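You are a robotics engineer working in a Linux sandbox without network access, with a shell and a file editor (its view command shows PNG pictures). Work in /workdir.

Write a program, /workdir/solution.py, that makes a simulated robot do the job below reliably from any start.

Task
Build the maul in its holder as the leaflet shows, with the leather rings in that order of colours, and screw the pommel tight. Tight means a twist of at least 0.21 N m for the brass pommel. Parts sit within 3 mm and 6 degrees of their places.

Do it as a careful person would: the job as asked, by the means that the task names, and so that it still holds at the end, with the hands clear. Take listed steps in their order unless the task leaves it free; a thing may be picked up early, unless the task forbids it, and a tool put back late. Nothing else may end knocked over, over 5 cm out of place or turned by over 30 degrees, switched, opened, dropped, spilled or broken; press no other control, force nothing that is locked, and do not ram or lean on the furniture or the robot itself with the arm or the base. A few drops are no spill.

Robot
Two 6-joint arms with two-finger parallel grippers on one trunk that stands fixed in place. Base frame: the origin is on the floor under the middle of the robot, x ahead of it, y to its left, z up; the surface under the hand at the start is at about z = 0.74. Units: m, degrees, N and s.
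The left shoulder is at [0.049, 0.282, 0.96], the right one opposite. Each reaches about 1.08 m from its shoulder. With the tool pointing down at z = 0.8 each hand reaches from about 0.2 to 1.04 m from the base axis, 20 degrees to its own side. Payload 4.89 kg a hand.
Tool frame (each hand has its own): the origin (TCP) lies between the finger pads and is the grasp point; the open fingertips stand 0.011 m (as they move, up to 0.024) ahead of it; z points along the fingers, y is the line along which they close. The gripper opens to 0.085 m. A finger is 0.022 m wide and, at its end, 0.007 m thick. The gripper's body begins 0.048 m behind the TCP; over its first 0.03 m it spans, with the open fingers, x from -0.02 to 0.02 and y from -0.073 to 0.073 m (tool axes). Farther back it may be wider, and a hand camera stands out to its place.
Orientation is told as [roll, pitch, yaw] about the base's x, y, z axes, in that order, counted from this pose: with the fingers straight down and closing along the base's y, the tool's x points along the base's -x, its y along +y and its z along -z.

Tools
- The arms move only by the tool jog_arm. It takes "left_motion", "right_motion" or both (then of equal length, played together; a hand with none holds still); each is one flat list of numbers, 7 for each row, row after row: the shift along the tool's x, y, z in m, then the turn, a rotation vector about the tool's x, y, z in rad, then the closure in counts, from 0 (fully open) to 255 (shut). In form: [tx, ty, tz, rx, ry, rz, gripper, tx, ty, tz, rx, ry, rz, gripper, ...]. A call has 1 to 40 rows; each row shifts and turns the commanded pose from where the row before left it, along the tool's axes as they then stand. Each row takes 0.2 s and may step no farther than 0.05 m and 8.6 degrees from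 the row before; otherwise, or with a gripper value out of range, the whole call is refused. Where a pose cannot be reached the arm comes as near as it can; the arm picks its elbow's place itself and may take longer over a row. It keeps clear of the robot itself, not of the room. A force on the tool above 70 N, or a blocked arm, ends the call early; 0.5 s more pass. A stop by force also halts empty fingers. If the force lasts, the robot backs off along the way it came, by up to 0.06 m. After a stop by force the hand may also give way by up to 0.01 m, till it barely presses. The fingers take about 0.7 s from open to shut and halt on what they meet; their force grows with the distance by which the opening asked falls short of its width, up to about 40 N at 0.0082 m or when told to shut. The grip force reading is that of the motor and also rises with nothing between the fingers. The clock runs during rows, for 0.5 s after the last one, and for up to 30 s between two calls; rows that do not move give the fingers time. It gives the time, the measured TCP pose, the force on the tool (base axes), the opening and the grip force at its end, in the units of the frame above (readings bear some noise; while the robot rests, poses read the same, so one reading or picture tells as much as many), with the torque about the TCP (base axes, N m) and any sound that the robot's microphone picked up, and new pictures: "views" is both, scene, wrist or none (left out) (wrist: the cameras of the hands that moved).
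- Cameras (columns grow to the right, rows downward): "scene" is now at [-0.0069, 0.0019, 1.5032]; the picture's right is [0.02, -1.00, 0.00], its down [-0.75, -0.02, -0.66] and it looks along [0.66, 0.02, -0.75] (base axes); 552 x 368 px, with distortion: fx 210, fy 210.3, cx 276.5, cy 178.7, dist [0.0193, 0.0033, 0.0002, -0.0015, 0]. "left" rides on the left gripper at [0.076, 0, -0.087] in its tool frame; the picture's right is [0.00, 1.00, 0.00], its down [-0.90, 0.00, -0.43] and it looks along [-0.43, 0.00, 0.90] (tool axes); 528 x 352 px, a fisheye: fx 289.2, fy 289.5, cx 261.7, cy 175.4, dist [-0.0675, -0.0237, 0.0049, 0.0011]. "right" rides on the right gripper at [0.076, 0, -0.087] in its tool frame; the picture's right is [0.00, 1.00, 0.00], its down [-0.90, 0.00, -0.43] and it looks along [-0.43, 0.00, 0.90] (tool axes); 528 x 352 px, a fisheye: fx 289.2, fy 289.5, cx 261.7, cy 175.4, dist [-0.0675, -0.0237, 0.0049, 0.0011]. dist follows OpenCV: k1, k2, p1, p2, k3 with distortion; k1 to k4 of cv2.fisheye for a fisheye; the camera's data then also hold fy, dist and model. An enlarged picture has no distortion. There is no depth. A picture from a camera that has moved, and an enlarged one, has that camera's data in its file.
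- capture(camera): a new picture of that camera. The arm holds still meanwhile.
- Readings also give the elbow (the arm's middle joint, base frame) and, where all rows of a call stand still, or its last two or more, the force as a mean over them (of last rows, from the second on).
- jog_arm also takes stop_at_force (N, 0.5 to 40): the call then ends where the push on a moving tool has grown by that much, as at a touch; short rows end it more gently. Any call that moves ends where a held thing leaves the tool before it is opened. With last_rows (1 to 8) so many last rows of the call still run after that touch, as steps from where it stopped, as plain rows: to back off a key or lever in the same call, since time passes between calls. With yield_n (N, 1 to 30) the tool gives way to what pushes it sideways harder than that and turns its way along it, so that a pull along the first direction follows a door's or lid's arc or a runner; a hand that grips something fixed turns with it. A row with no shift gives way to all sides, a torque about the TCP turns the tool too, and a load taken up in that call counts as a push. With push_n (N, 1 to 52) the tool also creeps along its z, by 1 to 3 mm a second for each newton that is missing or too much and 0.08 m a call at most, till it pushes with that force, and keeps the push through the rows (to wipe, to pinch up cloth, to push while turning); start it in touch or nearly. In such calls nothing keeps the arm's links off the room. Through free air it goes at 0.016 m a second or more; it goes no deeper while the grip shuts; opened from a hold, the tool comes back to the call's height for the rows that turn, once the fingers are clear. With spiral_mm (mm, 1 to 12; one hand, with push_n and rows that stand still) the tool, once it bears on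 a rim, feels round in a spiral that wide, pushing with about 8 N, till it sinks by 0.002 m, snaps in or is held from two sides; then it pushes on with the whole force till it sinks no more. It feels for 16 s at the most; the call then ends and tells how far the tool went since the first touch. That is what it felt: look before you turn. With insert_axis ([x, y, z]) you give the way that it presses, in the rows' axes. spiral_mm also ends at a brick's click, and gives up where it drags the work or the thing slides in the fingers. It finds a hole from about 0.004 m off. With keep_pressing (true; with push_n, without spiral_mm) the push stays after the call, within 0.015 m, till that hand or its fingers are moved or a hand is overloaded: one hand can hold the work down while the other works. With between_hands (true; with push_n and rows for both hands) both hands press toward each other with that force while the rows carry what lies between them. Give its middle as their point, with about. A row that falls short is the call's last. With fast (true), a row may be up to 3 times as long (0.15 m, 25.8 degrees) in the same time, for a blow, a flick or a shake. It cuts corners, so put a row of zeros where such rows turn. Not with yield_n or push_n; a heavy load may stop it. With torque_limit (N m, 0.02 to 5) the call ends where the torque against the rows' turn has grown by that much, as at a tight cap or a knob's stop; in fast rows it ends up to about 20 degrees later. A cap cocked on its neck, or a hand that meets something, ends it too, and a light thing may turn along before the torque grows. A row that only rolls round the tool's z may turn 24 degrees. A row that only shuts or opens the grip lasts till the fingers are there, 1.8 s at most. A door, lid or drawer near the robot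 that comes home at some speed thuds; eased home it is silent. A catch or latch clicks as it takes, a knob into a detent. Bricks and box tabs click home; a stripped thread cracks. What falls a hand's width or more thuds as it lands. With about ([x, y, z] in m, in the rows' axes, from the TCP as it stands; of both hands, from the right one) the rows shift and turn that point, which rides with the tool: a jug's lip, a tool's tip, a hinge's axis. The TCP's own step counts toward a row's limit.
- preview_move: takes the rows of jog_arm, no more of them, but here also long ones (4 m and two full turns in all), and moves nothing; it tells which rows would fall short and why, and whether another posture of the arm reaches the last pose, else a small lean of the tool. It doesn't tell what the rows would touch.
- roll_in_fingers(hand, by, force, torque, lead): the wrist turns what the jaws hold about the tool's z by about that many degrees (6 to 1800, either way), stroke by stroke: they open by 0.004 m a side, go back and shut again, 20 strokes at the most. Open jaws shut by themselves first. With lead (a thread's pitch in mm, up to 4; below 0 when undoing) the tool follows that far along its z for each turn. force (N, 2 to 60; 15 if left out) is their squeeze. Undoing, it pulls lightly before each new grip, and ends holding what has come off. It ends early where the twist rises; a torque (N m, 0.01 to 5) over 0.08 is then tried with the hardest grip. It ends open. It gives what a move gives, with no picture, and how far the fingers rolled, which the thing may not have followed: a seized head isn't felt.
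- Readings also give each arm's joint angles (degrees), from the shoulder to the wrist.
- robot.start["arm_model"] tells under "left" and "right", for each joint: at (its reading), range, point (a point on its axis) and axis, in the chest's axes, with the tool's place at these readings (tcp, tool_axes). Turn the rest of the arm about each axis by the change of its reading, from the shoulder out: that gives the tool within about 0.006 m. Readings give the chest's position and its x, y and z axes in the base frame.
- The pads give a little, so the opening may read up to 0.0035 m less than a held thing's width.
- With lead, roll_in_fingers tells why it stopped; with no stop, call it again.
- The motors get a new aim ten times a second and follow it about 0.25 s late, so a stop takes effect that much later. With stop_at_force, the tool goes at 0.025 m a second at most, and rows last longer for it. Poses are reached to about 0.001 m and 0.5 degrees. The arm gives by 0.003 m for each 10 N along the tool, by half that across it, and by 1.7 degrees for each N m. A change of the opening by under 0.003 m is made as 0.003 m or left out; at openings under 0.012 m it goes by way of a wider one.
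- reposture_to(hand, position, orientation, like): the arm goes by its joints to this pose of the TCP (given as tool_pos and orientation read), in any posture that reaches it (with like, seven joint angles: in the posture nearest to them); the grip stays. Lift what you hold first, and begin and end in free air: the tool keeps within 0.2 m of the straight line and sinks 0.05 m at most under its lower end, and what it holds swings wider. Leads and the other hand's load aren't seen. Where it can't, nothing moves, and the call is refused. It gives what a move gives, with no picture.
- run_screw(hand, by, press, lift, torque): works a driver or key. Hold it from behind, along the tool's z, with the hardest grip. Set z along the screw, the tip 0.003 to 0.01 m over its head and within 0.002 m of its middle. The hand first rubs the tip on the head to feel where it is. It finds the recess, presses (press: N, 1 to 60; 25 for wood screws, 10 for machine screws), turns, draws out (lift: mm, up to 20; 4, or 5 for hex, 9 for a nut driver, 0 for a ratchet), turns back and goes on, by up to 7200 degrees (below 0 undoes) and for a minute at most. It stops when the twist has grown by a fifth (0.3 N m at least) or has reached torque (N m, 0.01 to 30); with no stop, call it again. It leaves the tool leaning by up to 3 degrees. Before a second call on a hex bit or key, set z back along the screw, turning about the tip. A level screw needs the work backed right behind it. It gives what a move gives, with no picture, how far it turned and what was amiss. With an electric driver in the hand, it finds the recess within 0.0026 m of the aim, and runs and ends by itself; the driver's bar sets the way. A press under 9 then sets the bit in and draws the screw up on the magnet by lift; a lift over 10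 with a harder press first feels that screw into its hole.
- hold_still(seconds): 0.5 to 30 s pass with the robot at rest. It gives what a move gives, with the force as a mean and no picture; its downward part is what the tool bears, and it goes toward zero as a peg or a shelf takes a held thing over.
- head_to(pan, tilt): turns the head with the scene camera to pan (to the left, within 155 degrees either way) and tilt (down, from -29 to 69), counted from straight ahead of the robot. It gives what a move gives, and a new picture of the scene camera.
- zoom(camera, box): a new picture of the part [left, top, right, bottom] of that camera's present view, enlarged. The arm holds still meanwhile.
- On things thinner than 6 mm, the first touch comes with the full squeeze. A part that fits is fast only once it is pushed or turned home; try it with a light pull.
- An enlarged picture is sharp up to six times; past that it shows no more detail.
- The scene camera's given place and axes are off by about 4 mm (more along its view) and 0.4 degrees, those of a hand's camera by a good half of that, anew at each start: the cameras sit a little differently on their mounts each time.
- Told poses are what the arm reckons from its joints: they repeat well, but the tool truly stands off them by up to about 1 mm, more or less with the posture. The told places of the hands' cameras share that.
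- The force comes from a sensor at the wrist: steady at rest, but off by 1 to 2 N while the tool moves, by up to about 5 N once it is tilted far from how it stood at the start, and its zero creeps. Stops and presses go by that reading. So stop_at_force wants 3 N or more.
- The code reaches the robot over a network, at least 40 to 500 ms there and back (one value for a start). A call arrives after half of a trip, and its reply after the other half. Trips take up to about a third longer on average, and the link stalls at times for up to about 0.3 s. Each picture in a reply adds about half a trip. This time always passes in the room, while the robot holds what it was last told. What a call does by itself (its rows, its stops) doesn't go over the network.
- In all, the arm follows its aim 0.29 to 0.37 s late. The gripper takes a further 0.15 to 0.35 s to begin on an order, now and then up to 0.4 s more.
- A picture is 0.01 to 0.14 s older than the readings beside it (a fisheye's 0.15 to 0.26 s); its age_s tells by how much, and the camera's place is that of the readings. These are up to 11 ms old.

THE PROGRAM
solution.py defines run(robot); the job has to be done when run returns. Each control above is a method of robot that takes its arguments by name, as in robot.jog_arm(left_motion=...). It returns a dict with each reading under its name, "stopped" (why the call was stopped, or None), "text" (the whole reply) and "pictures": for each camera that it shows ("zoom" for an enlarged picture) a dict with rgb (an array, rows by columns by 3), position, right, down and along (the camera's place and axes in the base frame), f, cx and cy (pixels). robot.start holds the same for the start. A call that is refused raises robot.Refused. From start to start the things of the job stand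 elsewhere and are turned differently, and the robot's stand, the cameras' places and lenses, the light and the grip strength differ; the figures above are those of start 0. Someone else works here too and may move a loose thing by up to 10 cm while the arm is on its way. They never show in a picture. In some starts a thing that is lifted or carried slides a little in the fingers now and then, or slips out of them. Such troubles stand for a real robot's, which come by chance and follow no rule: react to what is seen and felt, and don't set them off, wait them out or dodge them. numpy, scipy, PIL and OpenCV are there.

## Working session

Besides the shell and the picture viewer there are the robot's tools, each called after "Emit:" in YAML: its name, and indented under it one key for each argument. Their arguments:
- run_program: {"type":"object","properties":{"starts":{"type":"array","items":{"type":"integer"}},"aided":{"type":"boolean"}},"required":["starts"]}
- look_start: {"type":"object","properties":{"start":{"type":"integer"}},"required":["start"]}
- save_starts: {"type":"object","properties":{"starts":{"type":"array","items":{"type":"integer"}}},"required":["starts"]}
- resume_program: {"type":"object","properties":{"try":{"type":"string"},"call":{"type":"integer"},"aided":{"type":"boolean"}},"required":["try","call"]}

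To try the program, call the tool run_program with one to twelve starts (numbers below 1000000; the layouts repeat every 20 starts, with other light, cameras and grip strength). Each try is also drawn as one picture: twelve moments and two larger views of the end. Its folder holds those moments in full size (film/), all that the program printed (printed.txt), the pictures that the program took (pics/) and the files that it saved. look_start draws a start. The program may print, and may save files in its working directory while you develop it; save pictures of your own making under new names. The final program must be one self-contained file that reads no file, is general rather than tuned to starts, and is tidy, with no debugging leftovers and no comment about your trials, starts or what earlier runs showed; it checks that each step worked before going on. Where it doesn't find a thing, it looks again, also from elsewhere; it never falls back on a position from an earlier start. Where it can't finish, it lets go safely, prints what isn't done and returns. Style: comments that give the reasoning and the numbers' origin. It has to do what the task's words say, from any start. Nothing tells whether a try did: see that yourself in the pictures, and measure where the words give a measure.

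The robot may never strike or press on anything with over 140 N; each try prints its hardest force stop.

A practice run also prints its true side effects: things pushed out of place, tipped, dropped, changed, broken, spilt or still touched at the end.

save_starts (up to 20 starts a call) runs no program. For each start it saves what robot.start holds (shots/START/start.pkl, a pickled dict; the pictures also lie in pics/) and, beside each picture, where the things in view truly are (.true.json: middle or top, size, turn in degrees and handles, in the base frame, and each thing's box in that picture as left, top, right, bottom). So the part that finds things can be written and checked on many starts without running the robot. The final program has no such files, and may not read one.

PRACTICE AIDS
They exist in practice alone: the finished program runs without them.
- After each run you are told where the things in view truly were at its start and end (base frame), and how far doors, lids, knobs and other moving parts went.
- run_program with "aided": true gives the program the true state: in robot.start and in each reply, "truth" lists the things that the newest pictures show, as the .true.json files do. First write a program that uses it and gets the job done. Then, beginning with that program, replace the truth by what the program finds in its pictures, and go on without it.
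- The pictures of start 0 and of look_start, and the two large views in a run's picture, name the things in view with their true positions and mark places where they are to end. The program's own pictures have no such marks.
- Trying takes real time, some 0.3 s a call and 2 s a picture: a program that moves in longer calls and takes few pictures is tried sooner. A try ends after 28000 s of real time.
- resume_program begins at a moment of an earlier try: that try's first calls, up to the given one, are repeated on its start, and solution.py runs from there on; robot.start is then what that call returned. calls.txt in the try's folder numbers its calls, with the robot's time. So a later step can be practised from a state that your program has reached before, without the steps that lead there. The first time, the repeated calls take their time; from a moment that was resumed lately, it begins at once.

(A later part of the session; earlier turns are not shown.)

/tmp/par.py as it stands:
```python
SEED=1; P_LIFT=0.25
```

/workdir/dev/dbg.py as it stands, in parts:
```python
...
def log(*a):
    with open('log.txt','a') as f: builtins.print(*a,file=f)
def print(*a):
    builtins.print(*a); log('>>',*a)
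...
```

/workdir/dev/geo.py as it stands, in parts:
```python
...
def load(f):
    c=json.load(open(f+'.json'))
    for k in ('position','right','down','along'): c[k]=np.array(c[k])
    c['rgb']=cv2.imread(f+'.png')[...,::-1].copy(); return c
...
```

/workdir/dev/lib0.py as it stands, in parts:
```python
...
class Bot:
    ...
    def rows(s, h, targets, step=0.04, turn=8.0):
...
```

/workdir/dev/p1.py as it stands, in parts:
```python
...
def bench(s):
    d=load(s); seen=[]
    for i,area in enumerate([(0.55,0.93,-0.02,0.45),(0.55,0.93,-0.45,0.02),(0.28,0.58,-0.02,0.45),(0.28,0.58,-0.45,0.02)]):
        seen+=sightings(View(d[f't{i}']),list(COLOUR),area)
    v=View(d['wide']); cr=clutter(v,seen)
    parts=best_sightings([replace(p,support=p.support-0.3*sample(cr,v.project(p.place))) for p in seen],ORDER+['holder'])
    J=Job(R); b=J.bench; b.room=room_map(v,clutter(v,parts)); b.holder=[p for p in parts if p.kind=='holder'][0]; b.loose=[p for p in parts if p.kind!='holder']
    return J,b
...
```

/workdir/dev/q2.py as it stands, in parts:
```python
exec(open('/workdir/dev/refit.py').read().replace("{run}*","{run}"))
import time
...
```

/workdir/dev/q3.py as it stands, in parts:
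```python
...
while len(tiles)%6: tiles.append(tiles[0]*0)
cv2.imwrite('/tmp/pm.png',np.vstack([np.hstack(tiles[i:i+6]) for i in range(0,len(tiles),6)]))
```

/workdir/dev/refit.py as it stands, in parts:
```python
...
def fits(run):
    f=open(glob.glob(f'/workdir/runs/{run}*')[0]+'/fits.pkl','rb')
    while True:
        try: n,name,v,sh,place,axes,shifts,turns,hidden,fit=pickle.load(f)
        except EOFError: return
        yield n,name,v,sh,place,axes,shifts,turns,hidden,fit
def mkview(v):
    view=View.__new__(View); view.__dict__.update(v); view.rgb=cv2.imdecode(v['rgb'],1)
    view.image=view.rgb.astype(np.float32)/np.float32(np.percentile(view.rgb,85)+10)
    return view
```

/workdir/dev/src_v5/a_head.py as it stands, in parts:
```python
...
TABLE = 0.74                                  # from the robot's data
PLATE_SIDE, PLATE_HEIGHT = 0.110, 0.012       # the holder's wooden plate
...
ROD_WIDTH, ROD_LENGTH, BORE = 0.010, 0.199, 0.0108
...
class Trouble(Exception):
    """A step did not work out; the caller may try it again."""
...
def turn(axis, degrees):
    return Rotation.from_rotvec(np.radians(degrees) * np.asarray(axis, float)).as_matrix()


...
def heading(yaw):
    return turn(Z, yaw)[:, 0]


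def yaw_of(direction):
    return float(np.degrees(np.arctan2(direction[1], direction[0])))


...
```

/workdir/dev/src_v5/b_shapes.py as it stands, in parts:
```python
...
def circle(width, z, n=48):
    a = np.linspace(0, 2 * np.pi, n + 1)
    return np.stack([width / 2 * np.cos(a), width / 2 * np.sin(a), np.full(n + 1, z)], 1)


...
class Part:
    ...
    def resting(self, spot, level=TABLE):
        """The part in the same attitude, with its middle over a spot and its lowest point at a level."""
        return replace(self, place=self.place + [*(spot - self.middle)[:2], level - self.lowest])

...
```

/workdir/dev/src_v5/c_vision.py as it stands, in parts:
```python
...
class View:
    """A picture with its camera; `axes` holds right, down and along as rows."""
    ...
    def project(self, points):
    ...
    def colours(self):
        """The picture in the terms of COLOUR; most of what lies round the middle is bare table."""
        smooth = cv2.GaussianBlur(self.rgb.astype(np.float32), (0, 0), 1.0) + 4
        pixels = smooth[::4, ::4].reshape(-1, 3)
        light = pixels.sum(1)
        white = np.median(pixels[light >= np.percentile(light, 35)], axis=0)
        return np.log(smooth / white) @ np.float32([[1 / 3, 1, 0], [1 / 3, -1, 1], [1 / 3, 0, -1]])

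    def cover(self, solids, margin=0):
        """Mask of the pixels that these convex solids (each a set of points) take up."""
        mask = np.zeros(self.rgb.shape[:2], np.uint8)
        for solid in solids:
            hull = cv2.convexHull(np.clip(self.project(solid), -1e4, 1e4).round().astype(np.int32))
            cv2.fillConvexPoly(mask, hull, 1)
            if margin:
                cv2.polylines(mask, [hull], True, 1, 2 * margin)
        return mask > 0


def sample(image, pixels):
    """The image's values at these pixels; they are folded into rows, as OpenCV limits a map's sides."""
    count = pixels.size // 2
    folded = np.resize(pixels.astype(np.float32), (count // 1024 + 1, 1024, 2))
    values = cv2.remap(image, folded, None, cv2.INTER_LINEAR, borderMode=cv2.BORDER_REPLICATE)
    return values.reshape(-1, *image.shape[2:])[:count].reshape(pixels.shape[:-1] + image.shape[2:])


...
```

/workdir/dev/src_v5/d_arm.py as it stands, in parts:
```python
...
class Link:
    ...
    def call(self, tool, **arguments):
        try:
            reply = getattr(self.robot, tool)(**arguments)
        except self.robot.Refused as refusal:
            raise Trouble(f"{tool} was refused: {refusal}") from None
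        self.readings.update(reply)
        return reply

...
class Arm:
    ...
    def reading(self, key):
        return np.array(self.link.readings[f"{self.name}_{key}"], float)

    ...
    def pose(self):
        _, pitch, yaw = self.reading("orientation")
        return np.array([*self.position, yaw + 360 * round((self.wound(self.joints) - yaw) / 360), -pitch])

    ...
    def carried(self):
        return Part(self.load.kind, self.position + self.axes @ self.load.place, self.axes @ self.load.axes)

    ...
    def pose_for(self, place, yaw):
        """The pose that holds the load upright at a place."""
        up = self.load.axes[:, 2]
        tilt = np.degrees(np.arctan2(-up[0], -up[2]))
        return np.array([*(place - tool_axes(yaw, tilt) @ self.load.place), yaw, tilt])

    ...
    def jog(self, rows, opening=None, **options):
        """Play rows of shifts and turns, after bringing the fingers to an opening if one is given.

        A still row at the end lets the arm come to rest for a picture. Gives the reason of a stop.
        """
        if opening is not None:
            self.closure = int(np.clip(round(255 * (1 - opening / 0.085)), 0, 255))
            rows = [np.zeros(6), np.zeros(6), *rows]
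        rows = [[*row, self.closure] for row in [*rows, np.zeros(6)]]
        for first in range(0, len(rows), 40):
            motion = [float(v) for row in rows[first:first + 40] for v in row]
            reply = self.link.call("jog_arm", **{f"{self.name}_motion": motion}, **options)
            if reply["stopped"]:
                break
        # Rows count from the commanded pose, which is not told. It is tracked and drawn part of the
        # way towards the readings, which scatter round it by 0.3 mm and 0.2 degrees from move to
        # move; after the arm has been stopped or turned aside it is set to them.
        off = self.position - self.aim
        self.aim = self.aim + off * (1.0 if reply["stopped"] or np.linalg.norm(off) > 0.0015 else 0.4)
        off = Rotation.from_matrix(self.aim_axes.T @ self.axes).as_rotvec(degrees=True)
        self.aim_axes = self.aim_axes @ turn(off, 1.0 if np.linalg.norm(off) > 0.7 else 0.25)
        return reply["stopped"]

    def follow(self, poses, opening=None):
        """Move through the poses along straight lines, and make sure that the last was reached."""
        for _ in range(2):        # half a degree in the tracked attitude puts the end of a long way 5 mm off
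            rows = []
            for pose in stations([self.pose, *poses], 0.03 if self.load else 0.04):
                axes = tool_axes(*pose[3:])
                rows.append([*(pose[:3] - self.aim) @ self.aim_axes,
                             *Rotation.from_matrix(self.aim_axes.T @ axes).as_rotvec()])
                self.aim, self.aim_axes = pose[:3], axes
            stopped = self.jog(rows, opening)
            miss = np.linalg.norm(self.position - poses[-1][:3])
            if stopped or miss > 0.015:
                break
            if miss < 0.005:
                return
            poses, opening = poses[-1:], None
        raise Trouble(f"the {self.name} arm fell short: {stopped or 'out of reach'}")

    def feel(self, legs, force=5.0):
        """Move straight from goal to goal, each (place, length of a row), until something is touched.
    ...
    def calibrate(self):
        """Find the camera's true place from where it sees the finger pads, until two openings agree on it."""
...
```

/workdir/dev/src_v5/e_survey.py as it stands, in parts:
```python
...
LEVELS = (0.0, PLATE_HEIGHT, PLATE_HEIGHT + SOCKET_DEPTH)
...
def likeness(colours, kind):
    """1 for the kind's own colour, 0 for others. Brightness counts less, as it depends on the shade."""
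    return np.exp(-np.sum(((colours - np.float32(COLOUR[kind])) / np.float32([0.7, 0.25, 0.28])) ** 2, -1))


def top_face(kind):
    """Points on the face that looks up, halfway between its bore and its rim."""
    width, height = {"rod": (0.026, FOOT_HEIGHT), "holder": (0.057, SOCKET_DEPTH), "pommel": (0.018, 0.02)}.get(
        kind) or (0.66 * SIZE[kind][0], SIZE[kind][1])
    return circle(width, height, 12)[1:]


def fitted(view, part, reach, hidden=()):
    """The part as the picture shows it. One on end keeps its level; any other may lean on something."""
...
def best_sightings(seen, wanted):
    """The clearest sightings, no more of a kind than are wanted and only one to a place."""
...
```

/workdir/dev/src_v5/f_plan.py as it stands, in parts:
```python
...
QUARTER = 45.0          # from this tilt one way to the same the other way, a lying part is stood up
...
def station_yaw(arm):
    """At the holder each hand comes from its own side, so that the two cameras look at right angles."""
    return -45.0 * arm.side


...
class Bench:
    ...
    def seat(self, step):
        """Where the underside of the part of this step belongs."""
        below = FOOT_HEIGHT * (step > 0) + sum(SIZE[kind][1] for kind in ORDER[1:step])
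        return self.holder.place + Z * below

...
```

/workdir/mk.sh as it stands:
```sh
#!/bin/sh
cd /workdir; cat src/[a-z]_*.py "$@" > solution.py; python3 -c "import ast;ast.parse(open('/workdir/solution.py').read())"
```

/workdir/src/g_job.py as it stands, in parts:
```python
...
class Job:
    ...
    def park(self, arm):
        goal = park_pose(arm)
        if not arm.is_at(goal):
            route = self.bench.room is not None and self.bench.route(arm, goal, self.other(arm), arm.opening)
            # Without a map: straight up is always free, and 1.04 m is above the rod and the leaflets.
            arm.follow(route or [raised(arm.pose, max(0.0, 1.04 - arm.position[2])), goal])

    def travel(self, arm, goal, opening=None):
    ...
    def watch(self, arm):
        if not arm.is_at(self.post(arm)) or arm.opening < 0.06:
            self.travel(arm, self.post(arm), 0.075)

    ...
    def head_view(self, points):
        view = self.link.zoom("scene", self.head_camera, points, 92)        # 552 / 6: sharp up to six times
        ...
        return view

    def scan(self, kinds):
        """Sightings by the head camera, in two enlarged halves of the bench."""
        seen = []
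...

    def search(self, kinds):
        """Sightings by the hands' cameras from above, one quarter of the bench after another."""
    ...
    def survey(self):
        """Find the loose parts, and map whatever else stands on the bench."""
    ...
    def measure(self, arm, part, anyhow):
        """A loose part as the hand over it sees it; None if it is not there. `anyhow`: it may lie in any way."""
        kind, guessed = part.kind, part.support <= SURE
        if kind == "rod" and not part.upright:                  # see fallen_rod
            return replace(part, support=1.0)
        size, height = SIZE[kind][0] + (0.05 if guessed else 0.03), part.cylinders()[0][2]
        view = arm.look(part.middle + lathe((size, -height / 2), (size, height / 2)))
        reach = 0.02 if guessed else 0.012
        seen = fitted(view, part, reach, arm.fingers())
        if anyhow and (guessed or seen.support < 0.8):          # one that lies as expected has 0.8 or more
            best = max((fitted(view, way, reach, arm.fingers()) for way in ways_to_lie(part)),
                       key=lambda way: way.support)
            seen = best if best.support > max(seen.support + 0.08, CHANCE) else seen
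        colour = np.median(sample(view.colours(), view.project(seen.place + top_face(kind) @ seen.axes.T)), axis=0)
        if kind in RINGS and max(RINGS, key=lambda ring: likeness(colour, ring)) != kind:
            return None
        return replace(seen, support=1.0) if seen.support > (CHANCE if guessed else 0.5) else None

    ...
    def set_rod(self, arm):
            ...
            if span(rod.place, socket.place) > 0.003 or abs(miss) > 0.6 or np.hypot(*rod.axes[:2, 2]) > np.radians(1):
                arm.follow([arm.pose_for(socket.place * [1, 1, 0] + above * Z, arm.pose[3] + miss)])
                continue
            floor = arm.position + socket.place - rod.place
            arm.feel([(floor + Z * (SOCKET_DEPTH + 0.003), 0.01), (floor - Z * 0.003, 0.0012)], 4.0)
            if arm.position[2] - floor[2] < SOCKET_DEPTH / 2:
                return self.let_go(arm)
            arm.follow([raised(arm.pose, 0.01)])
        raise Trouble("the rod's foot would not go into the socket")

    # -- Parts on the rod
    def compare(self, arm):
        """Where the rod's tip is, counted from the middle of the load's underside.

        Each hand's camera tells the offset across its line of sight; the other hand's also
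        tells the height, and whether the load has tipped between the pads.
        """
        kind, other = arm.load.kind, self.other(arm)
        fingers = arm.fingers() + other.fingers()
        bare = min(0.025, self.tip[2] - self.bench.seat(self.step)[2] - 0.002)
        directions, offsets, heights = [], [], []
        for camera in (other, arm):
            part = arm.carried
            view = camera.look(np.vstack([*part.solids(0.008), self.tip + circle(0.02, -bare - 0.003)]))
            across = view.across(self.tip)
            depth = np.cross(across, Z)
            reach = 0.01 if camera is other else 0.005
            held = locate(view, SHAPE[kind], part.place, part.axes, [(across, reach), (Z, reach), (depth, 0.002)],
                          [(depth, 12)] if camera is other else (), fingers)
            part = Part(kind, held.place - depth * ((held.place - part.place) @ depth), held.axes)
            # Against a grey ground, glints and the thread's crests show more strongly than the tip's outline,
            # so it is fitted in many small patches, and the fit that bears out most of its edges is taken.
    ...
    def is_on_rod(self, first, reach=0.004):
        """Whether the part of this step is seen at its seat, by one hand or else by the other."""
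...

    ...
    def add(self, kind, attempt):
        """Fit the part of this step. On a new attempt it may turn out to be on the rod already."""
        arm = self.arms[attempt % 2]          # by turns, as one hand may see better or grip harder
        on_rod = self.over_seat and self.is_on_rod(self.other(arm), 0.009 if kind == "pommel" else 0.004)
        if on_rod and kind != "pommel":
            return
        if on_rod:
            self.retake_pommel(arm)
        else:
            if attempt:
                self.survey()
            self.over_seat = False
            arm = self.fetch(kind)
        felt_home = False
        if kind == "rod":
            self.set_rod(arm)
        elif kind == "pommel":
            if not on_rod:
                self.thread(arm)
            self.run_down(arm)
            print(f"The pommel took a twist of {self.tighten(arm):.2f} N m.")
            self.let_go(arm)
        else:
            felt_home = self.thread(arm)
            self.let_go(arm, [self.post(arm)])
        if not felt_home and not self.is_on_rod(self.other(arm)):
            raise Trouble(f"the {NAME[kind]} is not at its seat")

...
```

```bash
cd /workdir && sed -n 68,160p src/b_shapes.py; grep -n "def ways_to_lie" -A24 src/e_survey.py; grep -n "^def fitted" -A14 src/e_survey.py
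```

```text
    return ROD_WIDTH if kind == "rod" else SIZE[kind][0]


PLUMB = np.cos(np.radians(8))     # closing pads straighten a part that leans less than this


@dataclass(eq=False)
class Part:
    kind: str
    place: np.ndarray            # the middle of its underside
    axes: np.ndarray
    support: float = 1.0

    @property
    def upright(self):
        return self.axes[2, 2] > PLUMB

    @property
    def on_end(self):
        return abs(self.axes[2, 2]) > PLUMB

    @property
    def middle(self):
        """The middle of its bulk; of the rod, that of the foot."""
        return self.place + self.axes[:, 2] * self.cylinders()[0][2] / 2

    @property
    def lowest(self):
        return np.vstack(self.solids())[:, 2].min()

    def resting(self, spot, level=TABLE):
        """The part in the same attitude, with its middle over a spot and its lowest point at a level."""
        return replace(self, place=self.place + [*(spot - self.middle)[:2], level - self.lowest])

    def settled(self):
        """The part standing exactly on end if it nearly does; one that is alike at both ends then counts as upright."""
        if not self.on_end:
            return self
        flipped = self.kind in ONE_WAY_UP and not self.upright
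        axes = turn(Z, yaw_of(self.axes[:, 0])) @ turn(X, 180 * flipped)
        return replace(self, axes=axes, place=self.middle - axes[:, 2] * self.cylinders()[0][2] / 2)

    def cylinders(self):
        """Width, bottom and top of the cylinders that enclose it."""
        if self.kind == "holder":
            return [(PLATE_SIDE * np.sqrt(2), -PLATE_HEIGHT, 0), (SOCKET_WIDTH, 0, SOCKET_DEPTH)]
        if self.kind == "rod":
            return [(SIZE["rod"][0], 0, FOOT_HEIGHT), (ROD_WIDTH, 0, ROD_LENGTH)]
        return [(SIZE[self.kind][0], 0, SIZE[self.kind][1])]

    def solids(self, margin=0.0):
        return [self.place + lathe((width + 2 * margin, low - margin), (width + 2 * margin, top + margin)) @ self.axes.T
                for width, low, top in self.cylinders()]

    def distance(self, points):
        x, y, z = ((points - self.place) @ self.axes).T
        return np.min([np.hypot(np.maximum(np.hypot(x, y) - width / 2, 0), z - np.clip(z, low, top))
                       for width, low, top in self.cylinders()], axis=0)


37:def ways_to_lie(part):
38-    """Attitudes in which a part may have come to rest here, close enough together for a fit to reach any other."""
39-    leans = {"rod": [0], "head": [0, 9, 18, 72, 81, 90], "pommel": [0, 18, 54, 90, 126, 162, 180]}.get(
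40-        part.kind, [0, 18, 42, 66, 90])
41-    ways = []
42-    for lean in leans:        # on end it may also stand on the holder's plate or socket
43-        for yaw, up in itertools.product(range(0, 360, 30), [0.004]) if lean % 180 else itertools.product([0], LEVELS):
44-            ways.append(replace(part, axes=turn(Z, yaw) @ turn(Y, lean)).resting(part.middle, TABLE + up))
45-    return ways
46-
47-
48-def peaks(score, least):
49-    """Flat indices of a map's eight highest peaks above a level; they lie at least five cells apart."""
50-    found = np.flatnonzero((score == ndimage.maximum_filter(score, 9)) & (score > least))
51-    return found[np.argsort(-score.ravel()[found])][:8]
52-
53-
54-def sightings(view, kinds, area):
55-    """Upright parts of these kinds within an area (x from, to, y from, to): by colour, then by outline."""
56-    colours, found = view.colours(), []
57-    xs, ys = np.arange(*area[:2], 0.003), np.arange(*area[2:], 0.003)
58-    for kind in kinds:
59-        level = TABLE + PLATE_HEIGHT * (kind == "holder")
60-        grid, face = block(xs, ys, [level]), top_face(kind)
61-        middle = face.mean(0)
19:def fitted(view, part, reach, hidden=()):
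20-    """The part as the picture shows it. One on end keeps its level; any other may lean on something."""
21-    sight, close = unit(part.middle - view.position), view.pixel_size(part.middle) < 0.0004
22-    if part.on_end:
23-        turns, depth = [(Z, 30)] * (part.kind in ("rod", "holder")), [(sight, 0.004)] * close
24-    else:
25-        ahead = heading(yaw_of(part.axes[:, 2]))
26-        turns, depth = [(Z, 15), (np.cross(Z, ahead), 15), (ahead, 10)], [(sight, 0.015)]
27-    fit = locate(view, SHAPE[part.kind], part.place, part.axes, [(X, reach), (Y, reach), *depth], turns, hidden)
28-    seen = Part(part.kind, fit.place, fit.axes, fit.support).settled()
29-    # From close by, the apparent size tells the distance to about 3 mm. Needing more speaks against the fit.
30-    farther = (seen.lowest - part.lowest if part.on_end else min(0.0, seen.lowest - TABLE)) / sight[2]
31-    seen.place, seen.support = seen.place - sight * farther, seen.support - 50 * max(0.0, abs(farther) - 0.003)
32-    if part.kind == "head":      # a fifth of its outline is lost against the equally pale table
33-        seen.support = min(1.0, seen.support / 0.8)
```

```bash
cd /workdir && python3 - <<'E'
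p='src/d_arm.py'; s=open(p).read()
s=s.replace('''            reply = self.link.call("jog_arm", **{f"{self.name}_motion": motion}, **options)
            if reply["stopped"]:
''','''            try:
                reply = self.link.call("jog_arm", **{f"{self.name}_motion": motion}, **options)
            except Trouble:
                self.aim, self.aim_axes = self.position, self.axes
                raise
            if reply["stopped"]:
''')
s=s.replace('''                rows.append([*(pose[:3] - self.aim) @ self.aim_axes,
                             *Rotation.from_matrix(self.aim_axes.T @ axes).as_rotvec()])
''','''                turned = Rotation.from_matrix(self.aim_axes.T @ axes).as_rotvec()
                n = int(np.linalg.norm(turned) / np.radians(8.5)) + 1        # a stop may have left the hand askew
                rows += [np.append((pose[:3] - self.aim) @ self.aim_axes, turned) / n] * n
''')
s=s.replace('''            if stopped or miss > 0.015:
                break
            if miss < 0.005:
                return
            poses, opening = poses[-1:], None
        raise Trouble(f"the {self.name} arm fell short: {stopped or 'out of reach'}")
''','''            if miss < 0.005 and not stopped:
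                return
            if stopped or miss > 0.015 or np.linalg.norm(self.reading("wrist_force")) > 12:     # do not push on
                break
            poses, opening = poses[-1:], None
        raise Trouble(f"the {self.name} arm fell short: {stopped or 'blocked, or out of reach'}")
''')
open(p,'w').write(s)
p='src/e_survey.py'; s=open(p).read()
s=s.replace('''        turns, depth = [(Z, 30)] * (part.kind in ("rod", "holder")), [(sight, 0.004)] * close
''','''        turns = [(Z, 30)] * (part.kind in ("rod", "holder")) + [(X, 2), (Y, 2)] * bool(part.axes[2, 2] ** 2 < 0.999)
        depth = [(sight, 0.004)] * close
''')
s=s.replace('''    leans = {"rod": [0], "head"''','''    leans = {"rod": [0, 3, 6], "head"''')
open(p,'w').write(s)
E
cat > dev/q4.py <<'E'
exec(open('/workdir/dev/refit.py').read().replace("{run}*","{run}"))
last=None; tiles=[]
for n,name,v,sh,place,axes,shifts,turns,hidden,fit in fits('049_start3'):
    if name!='rod' or n<17: continue
    key=tuple(v['position'])
    if key==last: continue
    last=key; view=mkview(v); part=Part('rod',place,axes)
    res=[]
    for lean in (0,3,6):
        for yaw,up in (itertools.product(range(0,360,30),[0.004,PLATE_HEIGHT]) if lean else itertools.product([0],LEVELS)):
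            w=replace(part,axes=turn(Z,yaw)@turn(Y,lean)).resting(part.middle,TABLE+up)
            f=fitted(view,w,0.02,hidden); res.append((round(f.support,2),lean,yaw,up,(f.place*1000).round(1).tolist()))
    print(n,sorted(res,reverse=True)[:4],'upright',max(r[0] for r in res if r[1]==0))
    tiles.append(cv2.resize(view.rgb[...,::-1],(350,350)))
cv2.imwrite('/tmp/pm.png',np.hstack(tiles))
E
time python3 dev/q4.py
```

```text
17 [(0.99, 0, 0, 0.0, [354.7, -226.1, 740.0]), (np.float64(0.94), 6, 330, 0.004, [353.9, -226.5, 744.0]), (np.float64(0.94), 6, 240, 0.004, [353.9, -226.5, 744.0]), (np.float64(0.94), 6, 210, 0.004, [353.9, -226.5, 744.0])] upright 0.99
18 [(1.0, 0, 0, 0.0, [354.5, -226.2, 740.0]), (np.float64(0.94), 6, 330, 0.004, [353.4, -226.8, 744.0]), (np.float64(0.94), 6, 240, 0.004, [353.4, -226.8, 744.0]), (np.float64(0.94), 6, 210, 0.004, [353.4, -226.8, 744.0])] upright 1.0
20 [(np.float64(0.59), 6, 90, 0.012, [601.6, 29.2, 752.0]), (np.float64(0.57), 6, 60, 0.012, [601.5, 29.2, 752.0]), (np.float64(0.38), 6, 330, 0.012, [601.9, 29.2, 752.0]), (np.float64(0.38), 6, 30, 0.012, [601.7, 29.2, 752.0])] upright 0.38
24 [(0.93, 6, 150, 0.012, [601.2, 30.6, 754.9]), (0.93, 6, 120, 0.012, [601.2, 30.6, 754.9]), (0.93, 6, 90, 0.012, [601.2, 30.6, 754.9]), (0.93, 3, 120, 0.012, [601.2, 30.6, 754.9])] upright 0.38
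28 [(0.49, 6, 240, 0.012, [600.5, 28.9, 755.1]), (np.float64(0.43), 6, 330, 0.012, [600.0, 29.2, 752.0]), (np.float64(0.43), 0, 0, 0.023, [599.4, 32.3, 763.0]), (np.float64(0.37), 6, 0, 0.012, [600.0, 29.1, 752.0])] upright 0.43
32 [(0.73, 6, 120, 0.012, [601.2, 29.6, 752.0]), (0.71, 6, 90, 0.012, [601.3, 29.6, 752.0]), (0.7, 6, 150, 0.012, [601.4, 29.7, 752.0]), (0.54, 6, 30, 0.012, [601.5, 29.9, 752.0])] upright 0.44
real	5m25.940s
user	5m41.909s
sys	0m20.650s
```

View /tmp/pm.png

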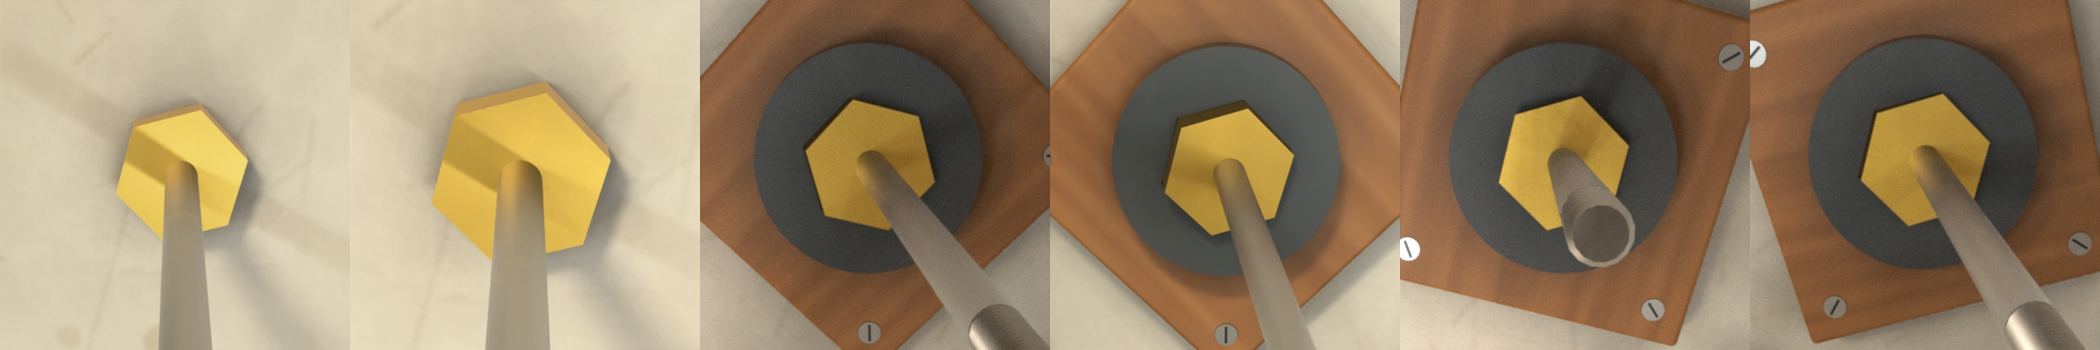

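```bash
cd /workdir && cp dev/src_v5/e_survey.py src/e_survey.py && python3 - <<'E'
p='src/g_job.py'; s=open(p).read()
s=s.replace('''        raise Trouble("the rod's foot would not go into the socket")

''','''        raise Trouble("the rod's foot would not go into the socket")

    def right_rod(self):
        """Bring home a rod that has slipped into the socket and stands cocked; tells whether it is now at its seat.

        Each hand closes loosely round the shaft low down, where it is near the middle however it leans.
        """
        place = self.bench.holder.place
        view = self.head_view(place + circle(PLATE_SIDE, 0))
        if likeness(view.colour(place + top_face("rod")), "rod") < 0.2:
            return False
        for arm in self.arms:
            yaw = station_yaw(arm)
            before = np.array([*(place + Z * 0.06 - heading(yaw) * 0.08), yaw, QUARTER])
            self.watch(arm)
            self.travel(arm, before, 0.085)
            if not arm.feel([(place + Z * 0.06, 0.003)]):
                arm.jog([], ROD_WIDTH + 0.002)
            arm.follow([before], 0.085)
            self.watch(arm)
        return self.is_on_rod(self.arms[0])

''')
s=s.replace('''            if attempt:
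                self.survey()
            self.over_seat = False
''','''            if attempt:
                self.survey()
                if kind == "rod" and self.right_rod():
                    return
            self.over_seat = False
''')
s=s.replace('''        colour = np.median(sample(view.colours(), view.project(seen.place + top_face(kind) @ seen.axes.T)), axis=0)
''','''        colour = view.colour(seen.place + top_face(kind) @ seen.axes.T)
''')
open(p,'w').write(s)
p='src/c_vision.py'; s=open(p).read()
s=s.replace('''    def cover(self, solids, margin=0):''','''    def colour(self, points):
        return np.median(sample(self.colours(), self.project(points)), axis=0)

    def cover(self, solids, margin=0):''')
open(p,'w').write(s)
E
cat > dev/rodcock.py <<'E'

# ---- drop the rod over the socket (development only)
_set=Job.set_rod; _once=[]
def _true(link,tag):
    t=link.call('capture',camera='scene').get('truth') or []
    print(tag,[(x['centre'],x['tilt'],x['foot_top_z']) for x in t if x['name']=='core rod'])
def _s2(self,arm):
    if _once: return _set(self,arm)
    _once.append(1); rng=np.random.default_rng(SEED+int(self.link.robot.start['left_tool_pos'][1]*1e4))
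    holder=self.bench.holder
    twist = yaw_of((holder.axes @ arm.carried.axes.T)[:, 0]) + arm.pose[3]
    yaw = station_yaw(arm) + (twist - station_yaw(arm) + 30) % 60 - 30
    off=heading(rng.uniform(0,360))*rng.uniform(*RANGE)
    self.travel(arm,arm.pose_for(holder.place+Z*0.034+off,yaw))
    arm.jog([],0.0135); arm.jog([],0.04); print('DROP',off*1000)
    raise Trouble('test drop')
Job.set_rod=_s2
_right=Job.right_rod
def _r2(self):
    _true(self.link,'BEFORE'); place=self.bench.holder.place
    c=self.head_view(place + circle(PLATE_SIDE, 0)).colour(place + top_face("rod")); print('COLOUR',c,'%.2f'%likeness(c,'rod'))
    r=_right(self); print('RIGHTED',r); return r
Job.right_rod=_r2
class _Stop(BaseException): pass
_add=Job.add
def _add2(self,kind,attempt):
    if self.step>=1 or attempt>3: raise _Stop
    return _add(self,kind,attempt)
Job.add=_add2
_run3=run
def run(robot):
    try: _run3(robot)
    except _Stop: print('stopped as planned')
E
echo "SEED=1; RANGE=(0.002,0.007)" > /tmp/par.py; ./mk.sh dev/dbg.py /tmp/par.py dev/rodcock.py
```

```text
(no output)
```

Emit:
run_program:
  starts: [3,6,11,14]
  aided: true

```text
start 3: the program ran to its end; ended at 230 s after 96 calls; force stops 0; side effects: none; picture: runs/050_start3/film.png
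truly, at the start (base frame, m): core rod middle [0.354, -0.226, 0.84], turned -106.0 degrees; maul head middle [0.656, -0.096, 0.771], turned 32.0 degrees; brass ferrule middle [0.751, -0.222, 0.746], turned -53.0 degrees; leather ring middle [0.679, -0.264, 0.745], turned -54.0 degrees; leather ring middle [0.721, 0.029, 0.745], turned 180.0 degrees; leather ring middle [0.656, 0.173, 0.745], turned -169.0 degrees; leather ring middle [0.468, 0.029, 0.745], turned -6.0 degrees; leather ring middle [0.566, -0.18, 0.745], turned 165.0 degrees; leather ring middle [0.42, 0.165, 0.745], turned -7.0 degrees; leather ring middle [0.477, -0.074, 0.745], turned 49.0 degrees; leather ring middle [0.482, 0.167, 0.745], turned -139.0 degrees; leather ring middle [0.691, 0.108, 0.745], turned 45.0 degrees; brass pommel middle [0.737, -0.083, 0.752], turned 153.0 degrees; pony jaw middle [0.508, -0.389, 0.831], turned -90.0 degrees; pony jaw middle [0.43, -0.389, 0.831], turned -90.0 degrees; spacer block middle [0.352, -0.395, 0.793], turned -90.0 degrees
truly, at the end (base frame, m): core rod middle [0.6, 0.03, 0.852], turned -30.0 degrees; maul head middle [0.656, -0.096, 0.771], turned 32.0 degrees; brass ferrule middle [0.751, -0.222, 0.746], turned -53.0 degrees; leather ring middle [0.679, -0.264, 0.745], turned -54.0 degrees; leather ring middle [0.721, 0.029, 0.745], turned 180.0 degrees; leather ring middle [0.656, 0.173, 0.745], turned -169.0 degrees; leather ring middle [0.468, 0.029, 0.745], turned -6.0 degrees; leather ring middle [0.566, -0.18, 0.745], turned 165.0 degrees; leather ring middle [0.42, 0.165, 0.745], turned -7.0 degrees; leather ring middle [0.477, -0.074, 0.745], turned 49.0 degrees; leather ring middle [0.482, 0.167, 0.745], turned -139.0 degrees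; leather ring middle [0.691, 0.108, 0.745], turned 45.0 degrees; brass pommel middle [0.737, -0.083, 0.752], turned 153.0 degrees; maul leaflet middle [0.874, 0.064, 0.873], turned -89.0 degrees; pony jaw middle [0.508, -0.389, 0.831], turned -90.0 degrees; pony jaw middle [0.43, -0.389, 0.831], turned -90.0 degrees
DROP [ 0.06 -5.65  0.  ]
Step 1, rod: test drop.
BEFORE [([0.603, 0.126, 0.759], 98, [0.72, 0.798])]
COLOUR [-1.01  0.25  0.66] 0.55
RIGHTED False
Step 1, rod: the rod is no longer where it was seen.
BEFORE [([0.6, 0.165, 0.84], 0, [0.74, 0.939])]
COLOUR [-1.11  0.29  0.26] 0.03
RIGHTED False
stopped as planned

start 6: the program ran to its end; ended at 250 s after 93 calls; force stops 0; side effects: none; picture: runs/050_start6/film.png
truly, at the start (base frame, m): core rod middle [0.71, -0.041, 0.84], turned 43.0 degrees; maul head middle [0.448, 0.078, 0.771], turned -137.0 degrees; brass ferrule middle [0.496, -0.021, 0.746], turned -123.0 degrees; leather ring middle [0.467, -0.098, 0.745], turned -142.0 degrees; leather ring middle [0.57, 0.192, 0.745], turned 46.0 degrees; leather ring middle [0.442, -0.199, 0.745], turned -84.0 degrees; leather ring middle [0.632, 0.251, 0.745], turned 78.0 degrees; leather ring middle [0.735, -0.248, 0.745], turned -27.0 degrees; leather ring middle [0.695, 0.11, 0.745], turned 172.0 degrees; leather ring middle [0.605, -0.115, 0.745], turned 132.0 degrees; leather ring middle [0.507, -0.236, 0.745], turned -112.0 degrees; leather ring middle [0.47, 0.234, 0.745], turned 37.0 degrees; brass pommel middle [0.696, -0.12, 0.752], turned -46.0 degrees; silver concho middle [0.655, 0.332, 0.762], turned 90.0 degrees; leather rosette middle [0.655, 0.394, 0.759], turned -90.0 degrees; pony jaw middle [0.508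, -0.389, 0.831], turned -90.0 degrees
truly, at the end (base frame, m): core rod middle [0.6, 0.03, 0.852], turned 90.0 degrees; maul head middle [0.446, 0.077, 0.771], turned -138.0 degrees; brass ferrule middle [0.496, -0.021, 0.746], turned -123.0 degrees; leather ring middle [0.467, -0.098, 0.745], turned -142.0 degrees; leather ring middle [0.57, 0.192, 0.745], turned 46.0 degrees; leather ring middle [0.442, -0.199, 0.745], turned -84.0 degrees; leather ring middle [0.632, 0.251, 0.745], turned 78.0 degrees; leather ring middle [0.735, -0.248, 0.745], turned -27.0 degrees; leather ring middle [0.695, 0.11, 0.745], turned 172.0 degrees; leather ring middle [0.605, -0.115, 0.745], turned 132.0 degrees; leather ring middle [0.507, -0.236, 0.745], turned -112.0 degrees; leather ring middle [0.47, 0.234, 0.745], turned 37.0 degrees; brass pommel middle [0.696, -0.12, 0.752], turned -46.0 degrees; maul leaflet middle [0.874, 0.003, 0.873], turned -91.0 degrees; pony jaw middle [0.508, -0.389, 0.831], turned -90.0 degrees; pony jaw middle [0.43, -0.389, 0.831], turned -90.0 degrees
DROP [-3.92 -1.9   0.  ]
Step 1, rod: test drop.
BEFORE [([0.652, 0.107, 0.759], 98, [0.718, 0.801])]
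COLOUR [-1.05  0.25  0.73] 0.52
RIGHTED False
stopped as planned

start 11: the program ran to its end; ended at 296 s after 112 calls; force stops 0; side effects: none; picture: runs/050_start11/film.png
truly, at the start (base frame, m): core rod middle [0.662, 0.213, 0.84], turned -94.0 degrees; maul head middle [0.705, -0.073, 0.771], turned 116.0 degrees; brass ferrule middle [0.607, -0.133, 0.746], turned 119.0 degrees; leather ring middle [0.463, -0.219, 0.745], turned -94.0 degrees; leather ring middle [0.54, -0.104, 0.745], turned -129.0 degrees; leather ring middle [0.509, 0.035, 0.745], turned -178.0 degrees; leather ring middle [0.726, 0.25, 0.745], turned -112.0 degrees; leather ring middle [0.577, -0.042, 0.745], turned 177.0 degrees; leather ring middle [0.427, 0.202, 0.745], turned 21.0 degrees; leather ring middle [0.774, 0.121, 0.745], turned 157.0 degrees; leather ring middle [0.421, -0.164, 0.745], turned 73.0 degrees; leather ring middle [0.578, 0.299, 0.745], turned -178.0 degrees; brass pommel middle [0.787, 0.012, 0.752], turned 3.0 degrees; pony jaw middle [0.558, -0.339, 0.831], turned -90.0 degrees; pony jaw middle [0.48, -0.339, 0.831], turned -90.0 degrees; silver concho middle [0.705, 0.382, 0.762], turned 90.0 degrees
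truly, at the end (base frame, m): core rod middle [0.65, 0.08, 0.852], turned 150.0 degrees; maul head middle [0.705, -0.073, 0.771], turned 116.0 degrees; brass ferrule middle [0.607, -0.133, 0.746], turned 119.0 degrees; leather ring middle [0.463, -0.219, 0.745], turned -94.0 degrees; leather ring middle [0.54, -0.104, 0.745], turned -129.0 degrees; leather ring middle [0.509, 0.035, 0.745], turned -178.0 degrees; leather ring middle [0.726, 0.25, 0.745], turned -112.0 degrees; leather ring middle [0.577, -0.042, 0.745], turned 177.0 degrees; leather ring middle [0.427, 0.202, 0.745], turned 21.0 degrees; leather ring middle [0.774, 0.121, 0.745], turned 157.0 degrees; leather ring middle [0.421, -0.164, 0.745], turned 73.0 degrees; leather ring middle [0.578, 0.299, 0.745], turned -178.0 degrees; brass pommel middle [0.787, 0.012, 0.752], turned 3.0 degrees; maul leaflet middle [0.921, 0.075, 0.873], turned -90.0 degrees; pony jaw middle [0.558, -0.339, 0.831], turned -90.0 degrees; pony jaw middle [0.48, -0.339, 0.831], turned -90.0 degrees
DROP [-0.51  1.97  0.  ]
Step 1, rod: test drop.
BEFORE [([0.724, 0.024, 0.759], 99, [0.718, 0.801])]
COLOUR [-1.23  0.26  0.8 ] 0.30
RIGHTED False
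Step 1, rod: the left arm fell short: stopped in row 11 (left hand): the held thing left the tool; the commanded pose is now the measured one.
BEFORE [([0.619, 0.138, 0.766], 87, [0.735, 0.797])]
COLOUR [-1.25  0.28  0.27] 0.02
RIGHTED False
stopped as planned

start 14: the program ran to its end; ended at 399 s after 160 calls; force stops 0; side effects: none; picture: runs/050_start14/film.png
truly, at the start (base frame, m): core rod middle [0.727, 0.113, 0.84], turned 156.0 degrees; maul head middle [0.713, 0.269, 0.771], turned -58.0 degrees; brass ferrule middle [0.552, -0.09, 0.746], turned -152.0 degrees; leather ring middle [0.58, 0.313, 0.745], turned -66.0 degrees; leather ring middle [0.441, 0.302, 0.745], turned 89.0 degrees; leather ring middle [0.501, 0.085, 0.745], turned 159.0 degrees; leather ring middle [0.574, 0.031, 0.745], turned -172.0 degrees; leather ring middle [0.477, -0.024, 0.745], turned -108.0 degrees; leather ring middle [0.497, 0.297, 0.745], turned 78.0 degrees; leather ring middle [0.545, -0.187, 0.745], turned 110.0 degrees; leather ring middle [0.42, 0.042, 0.745], turned 144.0 degrees; leather ring middle [0.419, 0.194, 0.745], turned -55.0 degrees; brass pommel middle [0.63, -0.04, 0.752], turned -146.0 degrees; pony jaw middle [0.508, -0.289, 0.831], turned -90.0 degrees; silver concho middle [0.655, 0.432, 0.762], turned 90.0 degrees; leather rosette middle [0.655, 0.494, 0.759], turned -90.0 degrees
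truly, at the end (base frame, m): core rod middle [0.6, 0.13, 0.852], turned 150.0 degrees; maul head middle [0.713, 0.269, 0.771], turned -58.0 degrees; brass ferrule middle [0.552, -0.09, 0.746], turned -152.0 degrees; leather ring middle [0.58, 0.313, 0.745], turned -66.0 degrees; leather ring middle [0.441, 0.302, 0.745], turned 89.0 degrees; leather ring middle [0.501, 0.085, 0.745], turned 159.0 degrees; leather ring middle [0.574, 0.031, 0.745], turned -172.0 degrees; leather ring middle [0.477, -0.024, 0.745], turned -108.0 degrees; leather ring middle [0.497, 0.297, 0.745], turned 78.0 degrees; leather ring middle [0.545, -0.187, 0.745], turned 110.0 degrees; leather ring middle [0.42, 0.042, 0.745], turned 144.0 degrees; leather ring middle [0.419, 0.194, 0.745], turned -55.0 degrees; brass pommel middle [0.63, -0.04, 0.752], turned -146.0 degrees; maul leaflet middle [0.875, 0.103, 0.873], turned -89.0 degrees; silver concho middle [0.655, 0.432, 0.762], turned 90.0 degrees; leather rosette middle [0.655, 0.494, 0.759], turned -90.0 degrees
DROP [-2.85  5.23  0.  ]
Step 1, rod: test drop.
BEFORE [([0.652, 0.052, 0.759], 98, [0.718, 0.801])]
COLOUR [-1.08  0.27  0.72] 0.47
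RIGHTED False
Step 1, rod: the grip missed the rod.
BEFORE [([0.649, 0.054, 0.76], 99, [0.718, 0.802])]
COLOUR [-1.28  0.26  0.66] 0.26
RIGHTED False
Step 1, rod: the grip missed the rod.
BEFORE [([0.65, 0.053, 0.76], 99, [0.718, 0.801])]
COLOUR [-1.4   0.27  0.69] 0.18
RIGHTED False
stopped as planned
```

```bash
cd /workdir && grep -m1 "holder sup" runs/049_start3/log.txt; ls shots/3; cat > dev/cock2.py <<'E'

class _Wrap:
    def __init__(s,r): s.r=r; s.start=pickle.load(open('/workdir/shots/3/start.pkl','rb'))
    def __getattr__(s,k): return getattr(s.r,k)
def _true(link,tag):
    t=link.call('capture',camera='scene').get('truth') or []
    print(tag,[(x['centre'],x['tilt'],x['foot_top_z']) for x in t if x['name']=='core rod'])
def run(robot):
    job=Job(_Wrap(robot)); job.link.readings.update(robot.start)
    for arm in job.arms:
        arm.aim,arm.aim_axes,arm.closure=arm.position,arm.axes,int(255*max(0,1-arm.opening/0.085))
        job.park(arm); arm.calibrate()
    job.head_camera = View(job.link.call("head_to", pan=0, tilt=50)["pictures"]["scene"])
    guess=best_sightings(job.scan({'holder'}),['holder'])[0]
    job.bench.holder=replace(guess,place=np.array(PLACE)); job.drift=job.bench.holder.place-guess.place
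    job.survey(); _true(job.link,'BEFORE'); place=job.bench.holder.place
    c=job.head_view(place + circle(PLATE_SIDE, 0)).colour(place + top_face("rod")); print('COLOUR',c,'%.2f'%likeness(c,'rod'))
    print('RIGHTED',job.right_rod())
    for arm in job.arms: job.park(arm)
    _true(job.link,'AFTER')
E
python3 - <<'E'
import re
l=[l for l in open('/workdir/runs/049_start3/log.txt') if 'holder sup' in l][0]
p=[float(x)/1000 for x in re.search(r'at \[(.*?)\]',l)[1].split()]
open('/tmp/par.py','w').write(f'PLACE=[{p[0]},{p[1]},0.752]\n')
E
./mk.sh dev/dbg.py /tmp/par.py dev/cock2.py
```

```text
   fit016 holder sup 0.96 at [599.54  28.58 751.96] d [ 4.96 -2.3  -0.04] rot [0.   0.   1.31]
pics
start.pkl
```

Emit:
resume_program:
  try: "049_start3"
  call: 32
  aided: true

```text
start 3: the program ran to its end; ended at 164 s after 46 calls; force stops 0; side effects: none; picture: runs/051_start3/film.png
truly, at the start (base frame, m): core rod middle [0.354, -0.226, 0.84], turned -106.0 degrees; maul head middle [0.656, -0.096, 0.771], turned 32.0 degrees; brass ferrule middle [0.751, -0.222, 0.746], turned -53.0 degrees; leather ring middle [0.679, -0.264, 0.745], turned -54.0 degrees; leather ring middle [0.721, 0.029, 0.745], turned 180.0 degrees; leather ring middle [0.656, 0.173, 0.745], turned -169.0 degrees; leather ring middle [0.468, 0.029, 0.745], turned -6.0 degrees; leather ring middle [0.566, -0.18, 0.745], turned 165.0 degrees; leather ring middle [0.42, 0.165, 0.745], turned -7.0 degrees; leather ring middle [0.477, -0.074, 0.745], turned 49.0 degrees; leather ring middle [0.482, 0.167, 0.745], turned -139.0 degrees; leather ring middle [0.691, 0.108, 0.745], turned 45.0 degrees; brass pommel middle [0.737, -0.083, 0.752], turned 153.0 degrees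; pony jaw middle [0.508, -0.389, 0.831], turned -90.0 degrees; pony jaw middle [0.43, -0.389, 0.831], turned -90.0 degrees; spacer block middle [0.352, -0.395, 0.793], turned -90.0 degrees
truly, at the end (base frame, m): core rod middle [0.6, 0.03, 0.852], turned -91.0 degrees; maul head middle [0.656, -0.096, 0.771], turned 32.0 degrees; brass ferrule middle [0.751, -0.222, 0.746], turned -53.0 degrees; leather ring middle [0.679, -0.264, 0.745], turned -54.0 degrees; leather ring middle [0.721, 0.029, 0.745], turned 180.0 degrees; leather ring middle [0.656, 0.173, 0.745], turned -169.0 degrees; leather ring middle [0.468, 0.029, 0.745], turned -6.0 degrees; leather ring middle [0.566, -0.18, 0.745], turned 165.0 degrees; leather ring middle [0.42, 0.165, 0.745], turned -7.0 degrees; leather ring middle [0.477, -0.074, 0.745], turned 49.0 degrees; leather ring middle [0.482, 0.167, 0.745], turned -139.0 degrees; leather ring middle [0.691, 0.108, 0.745], turned 45.0 degrees; brass pommel middle [0.737, -0.083, 0.752], turned 153.0 degrees; pony jaw middle [0.508, -0.389, 0.831], turned -90.0 degrees; pony jaw middle [0.43, -0.389, 0.831], turned -90.0 degrees; spacer block middle [0.352, -0.395, 0.793], turned -90.0 degrees
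BEFORE [([0.606, 0.042, 0.855], 8, [0.752, 0.957])]
COLOUR [-0.68  0.21  0.76] 0.92
RIGHTED True
AFTER [([0.6, 0.03, 0.852], 0, [0.752, 0.951])]
```

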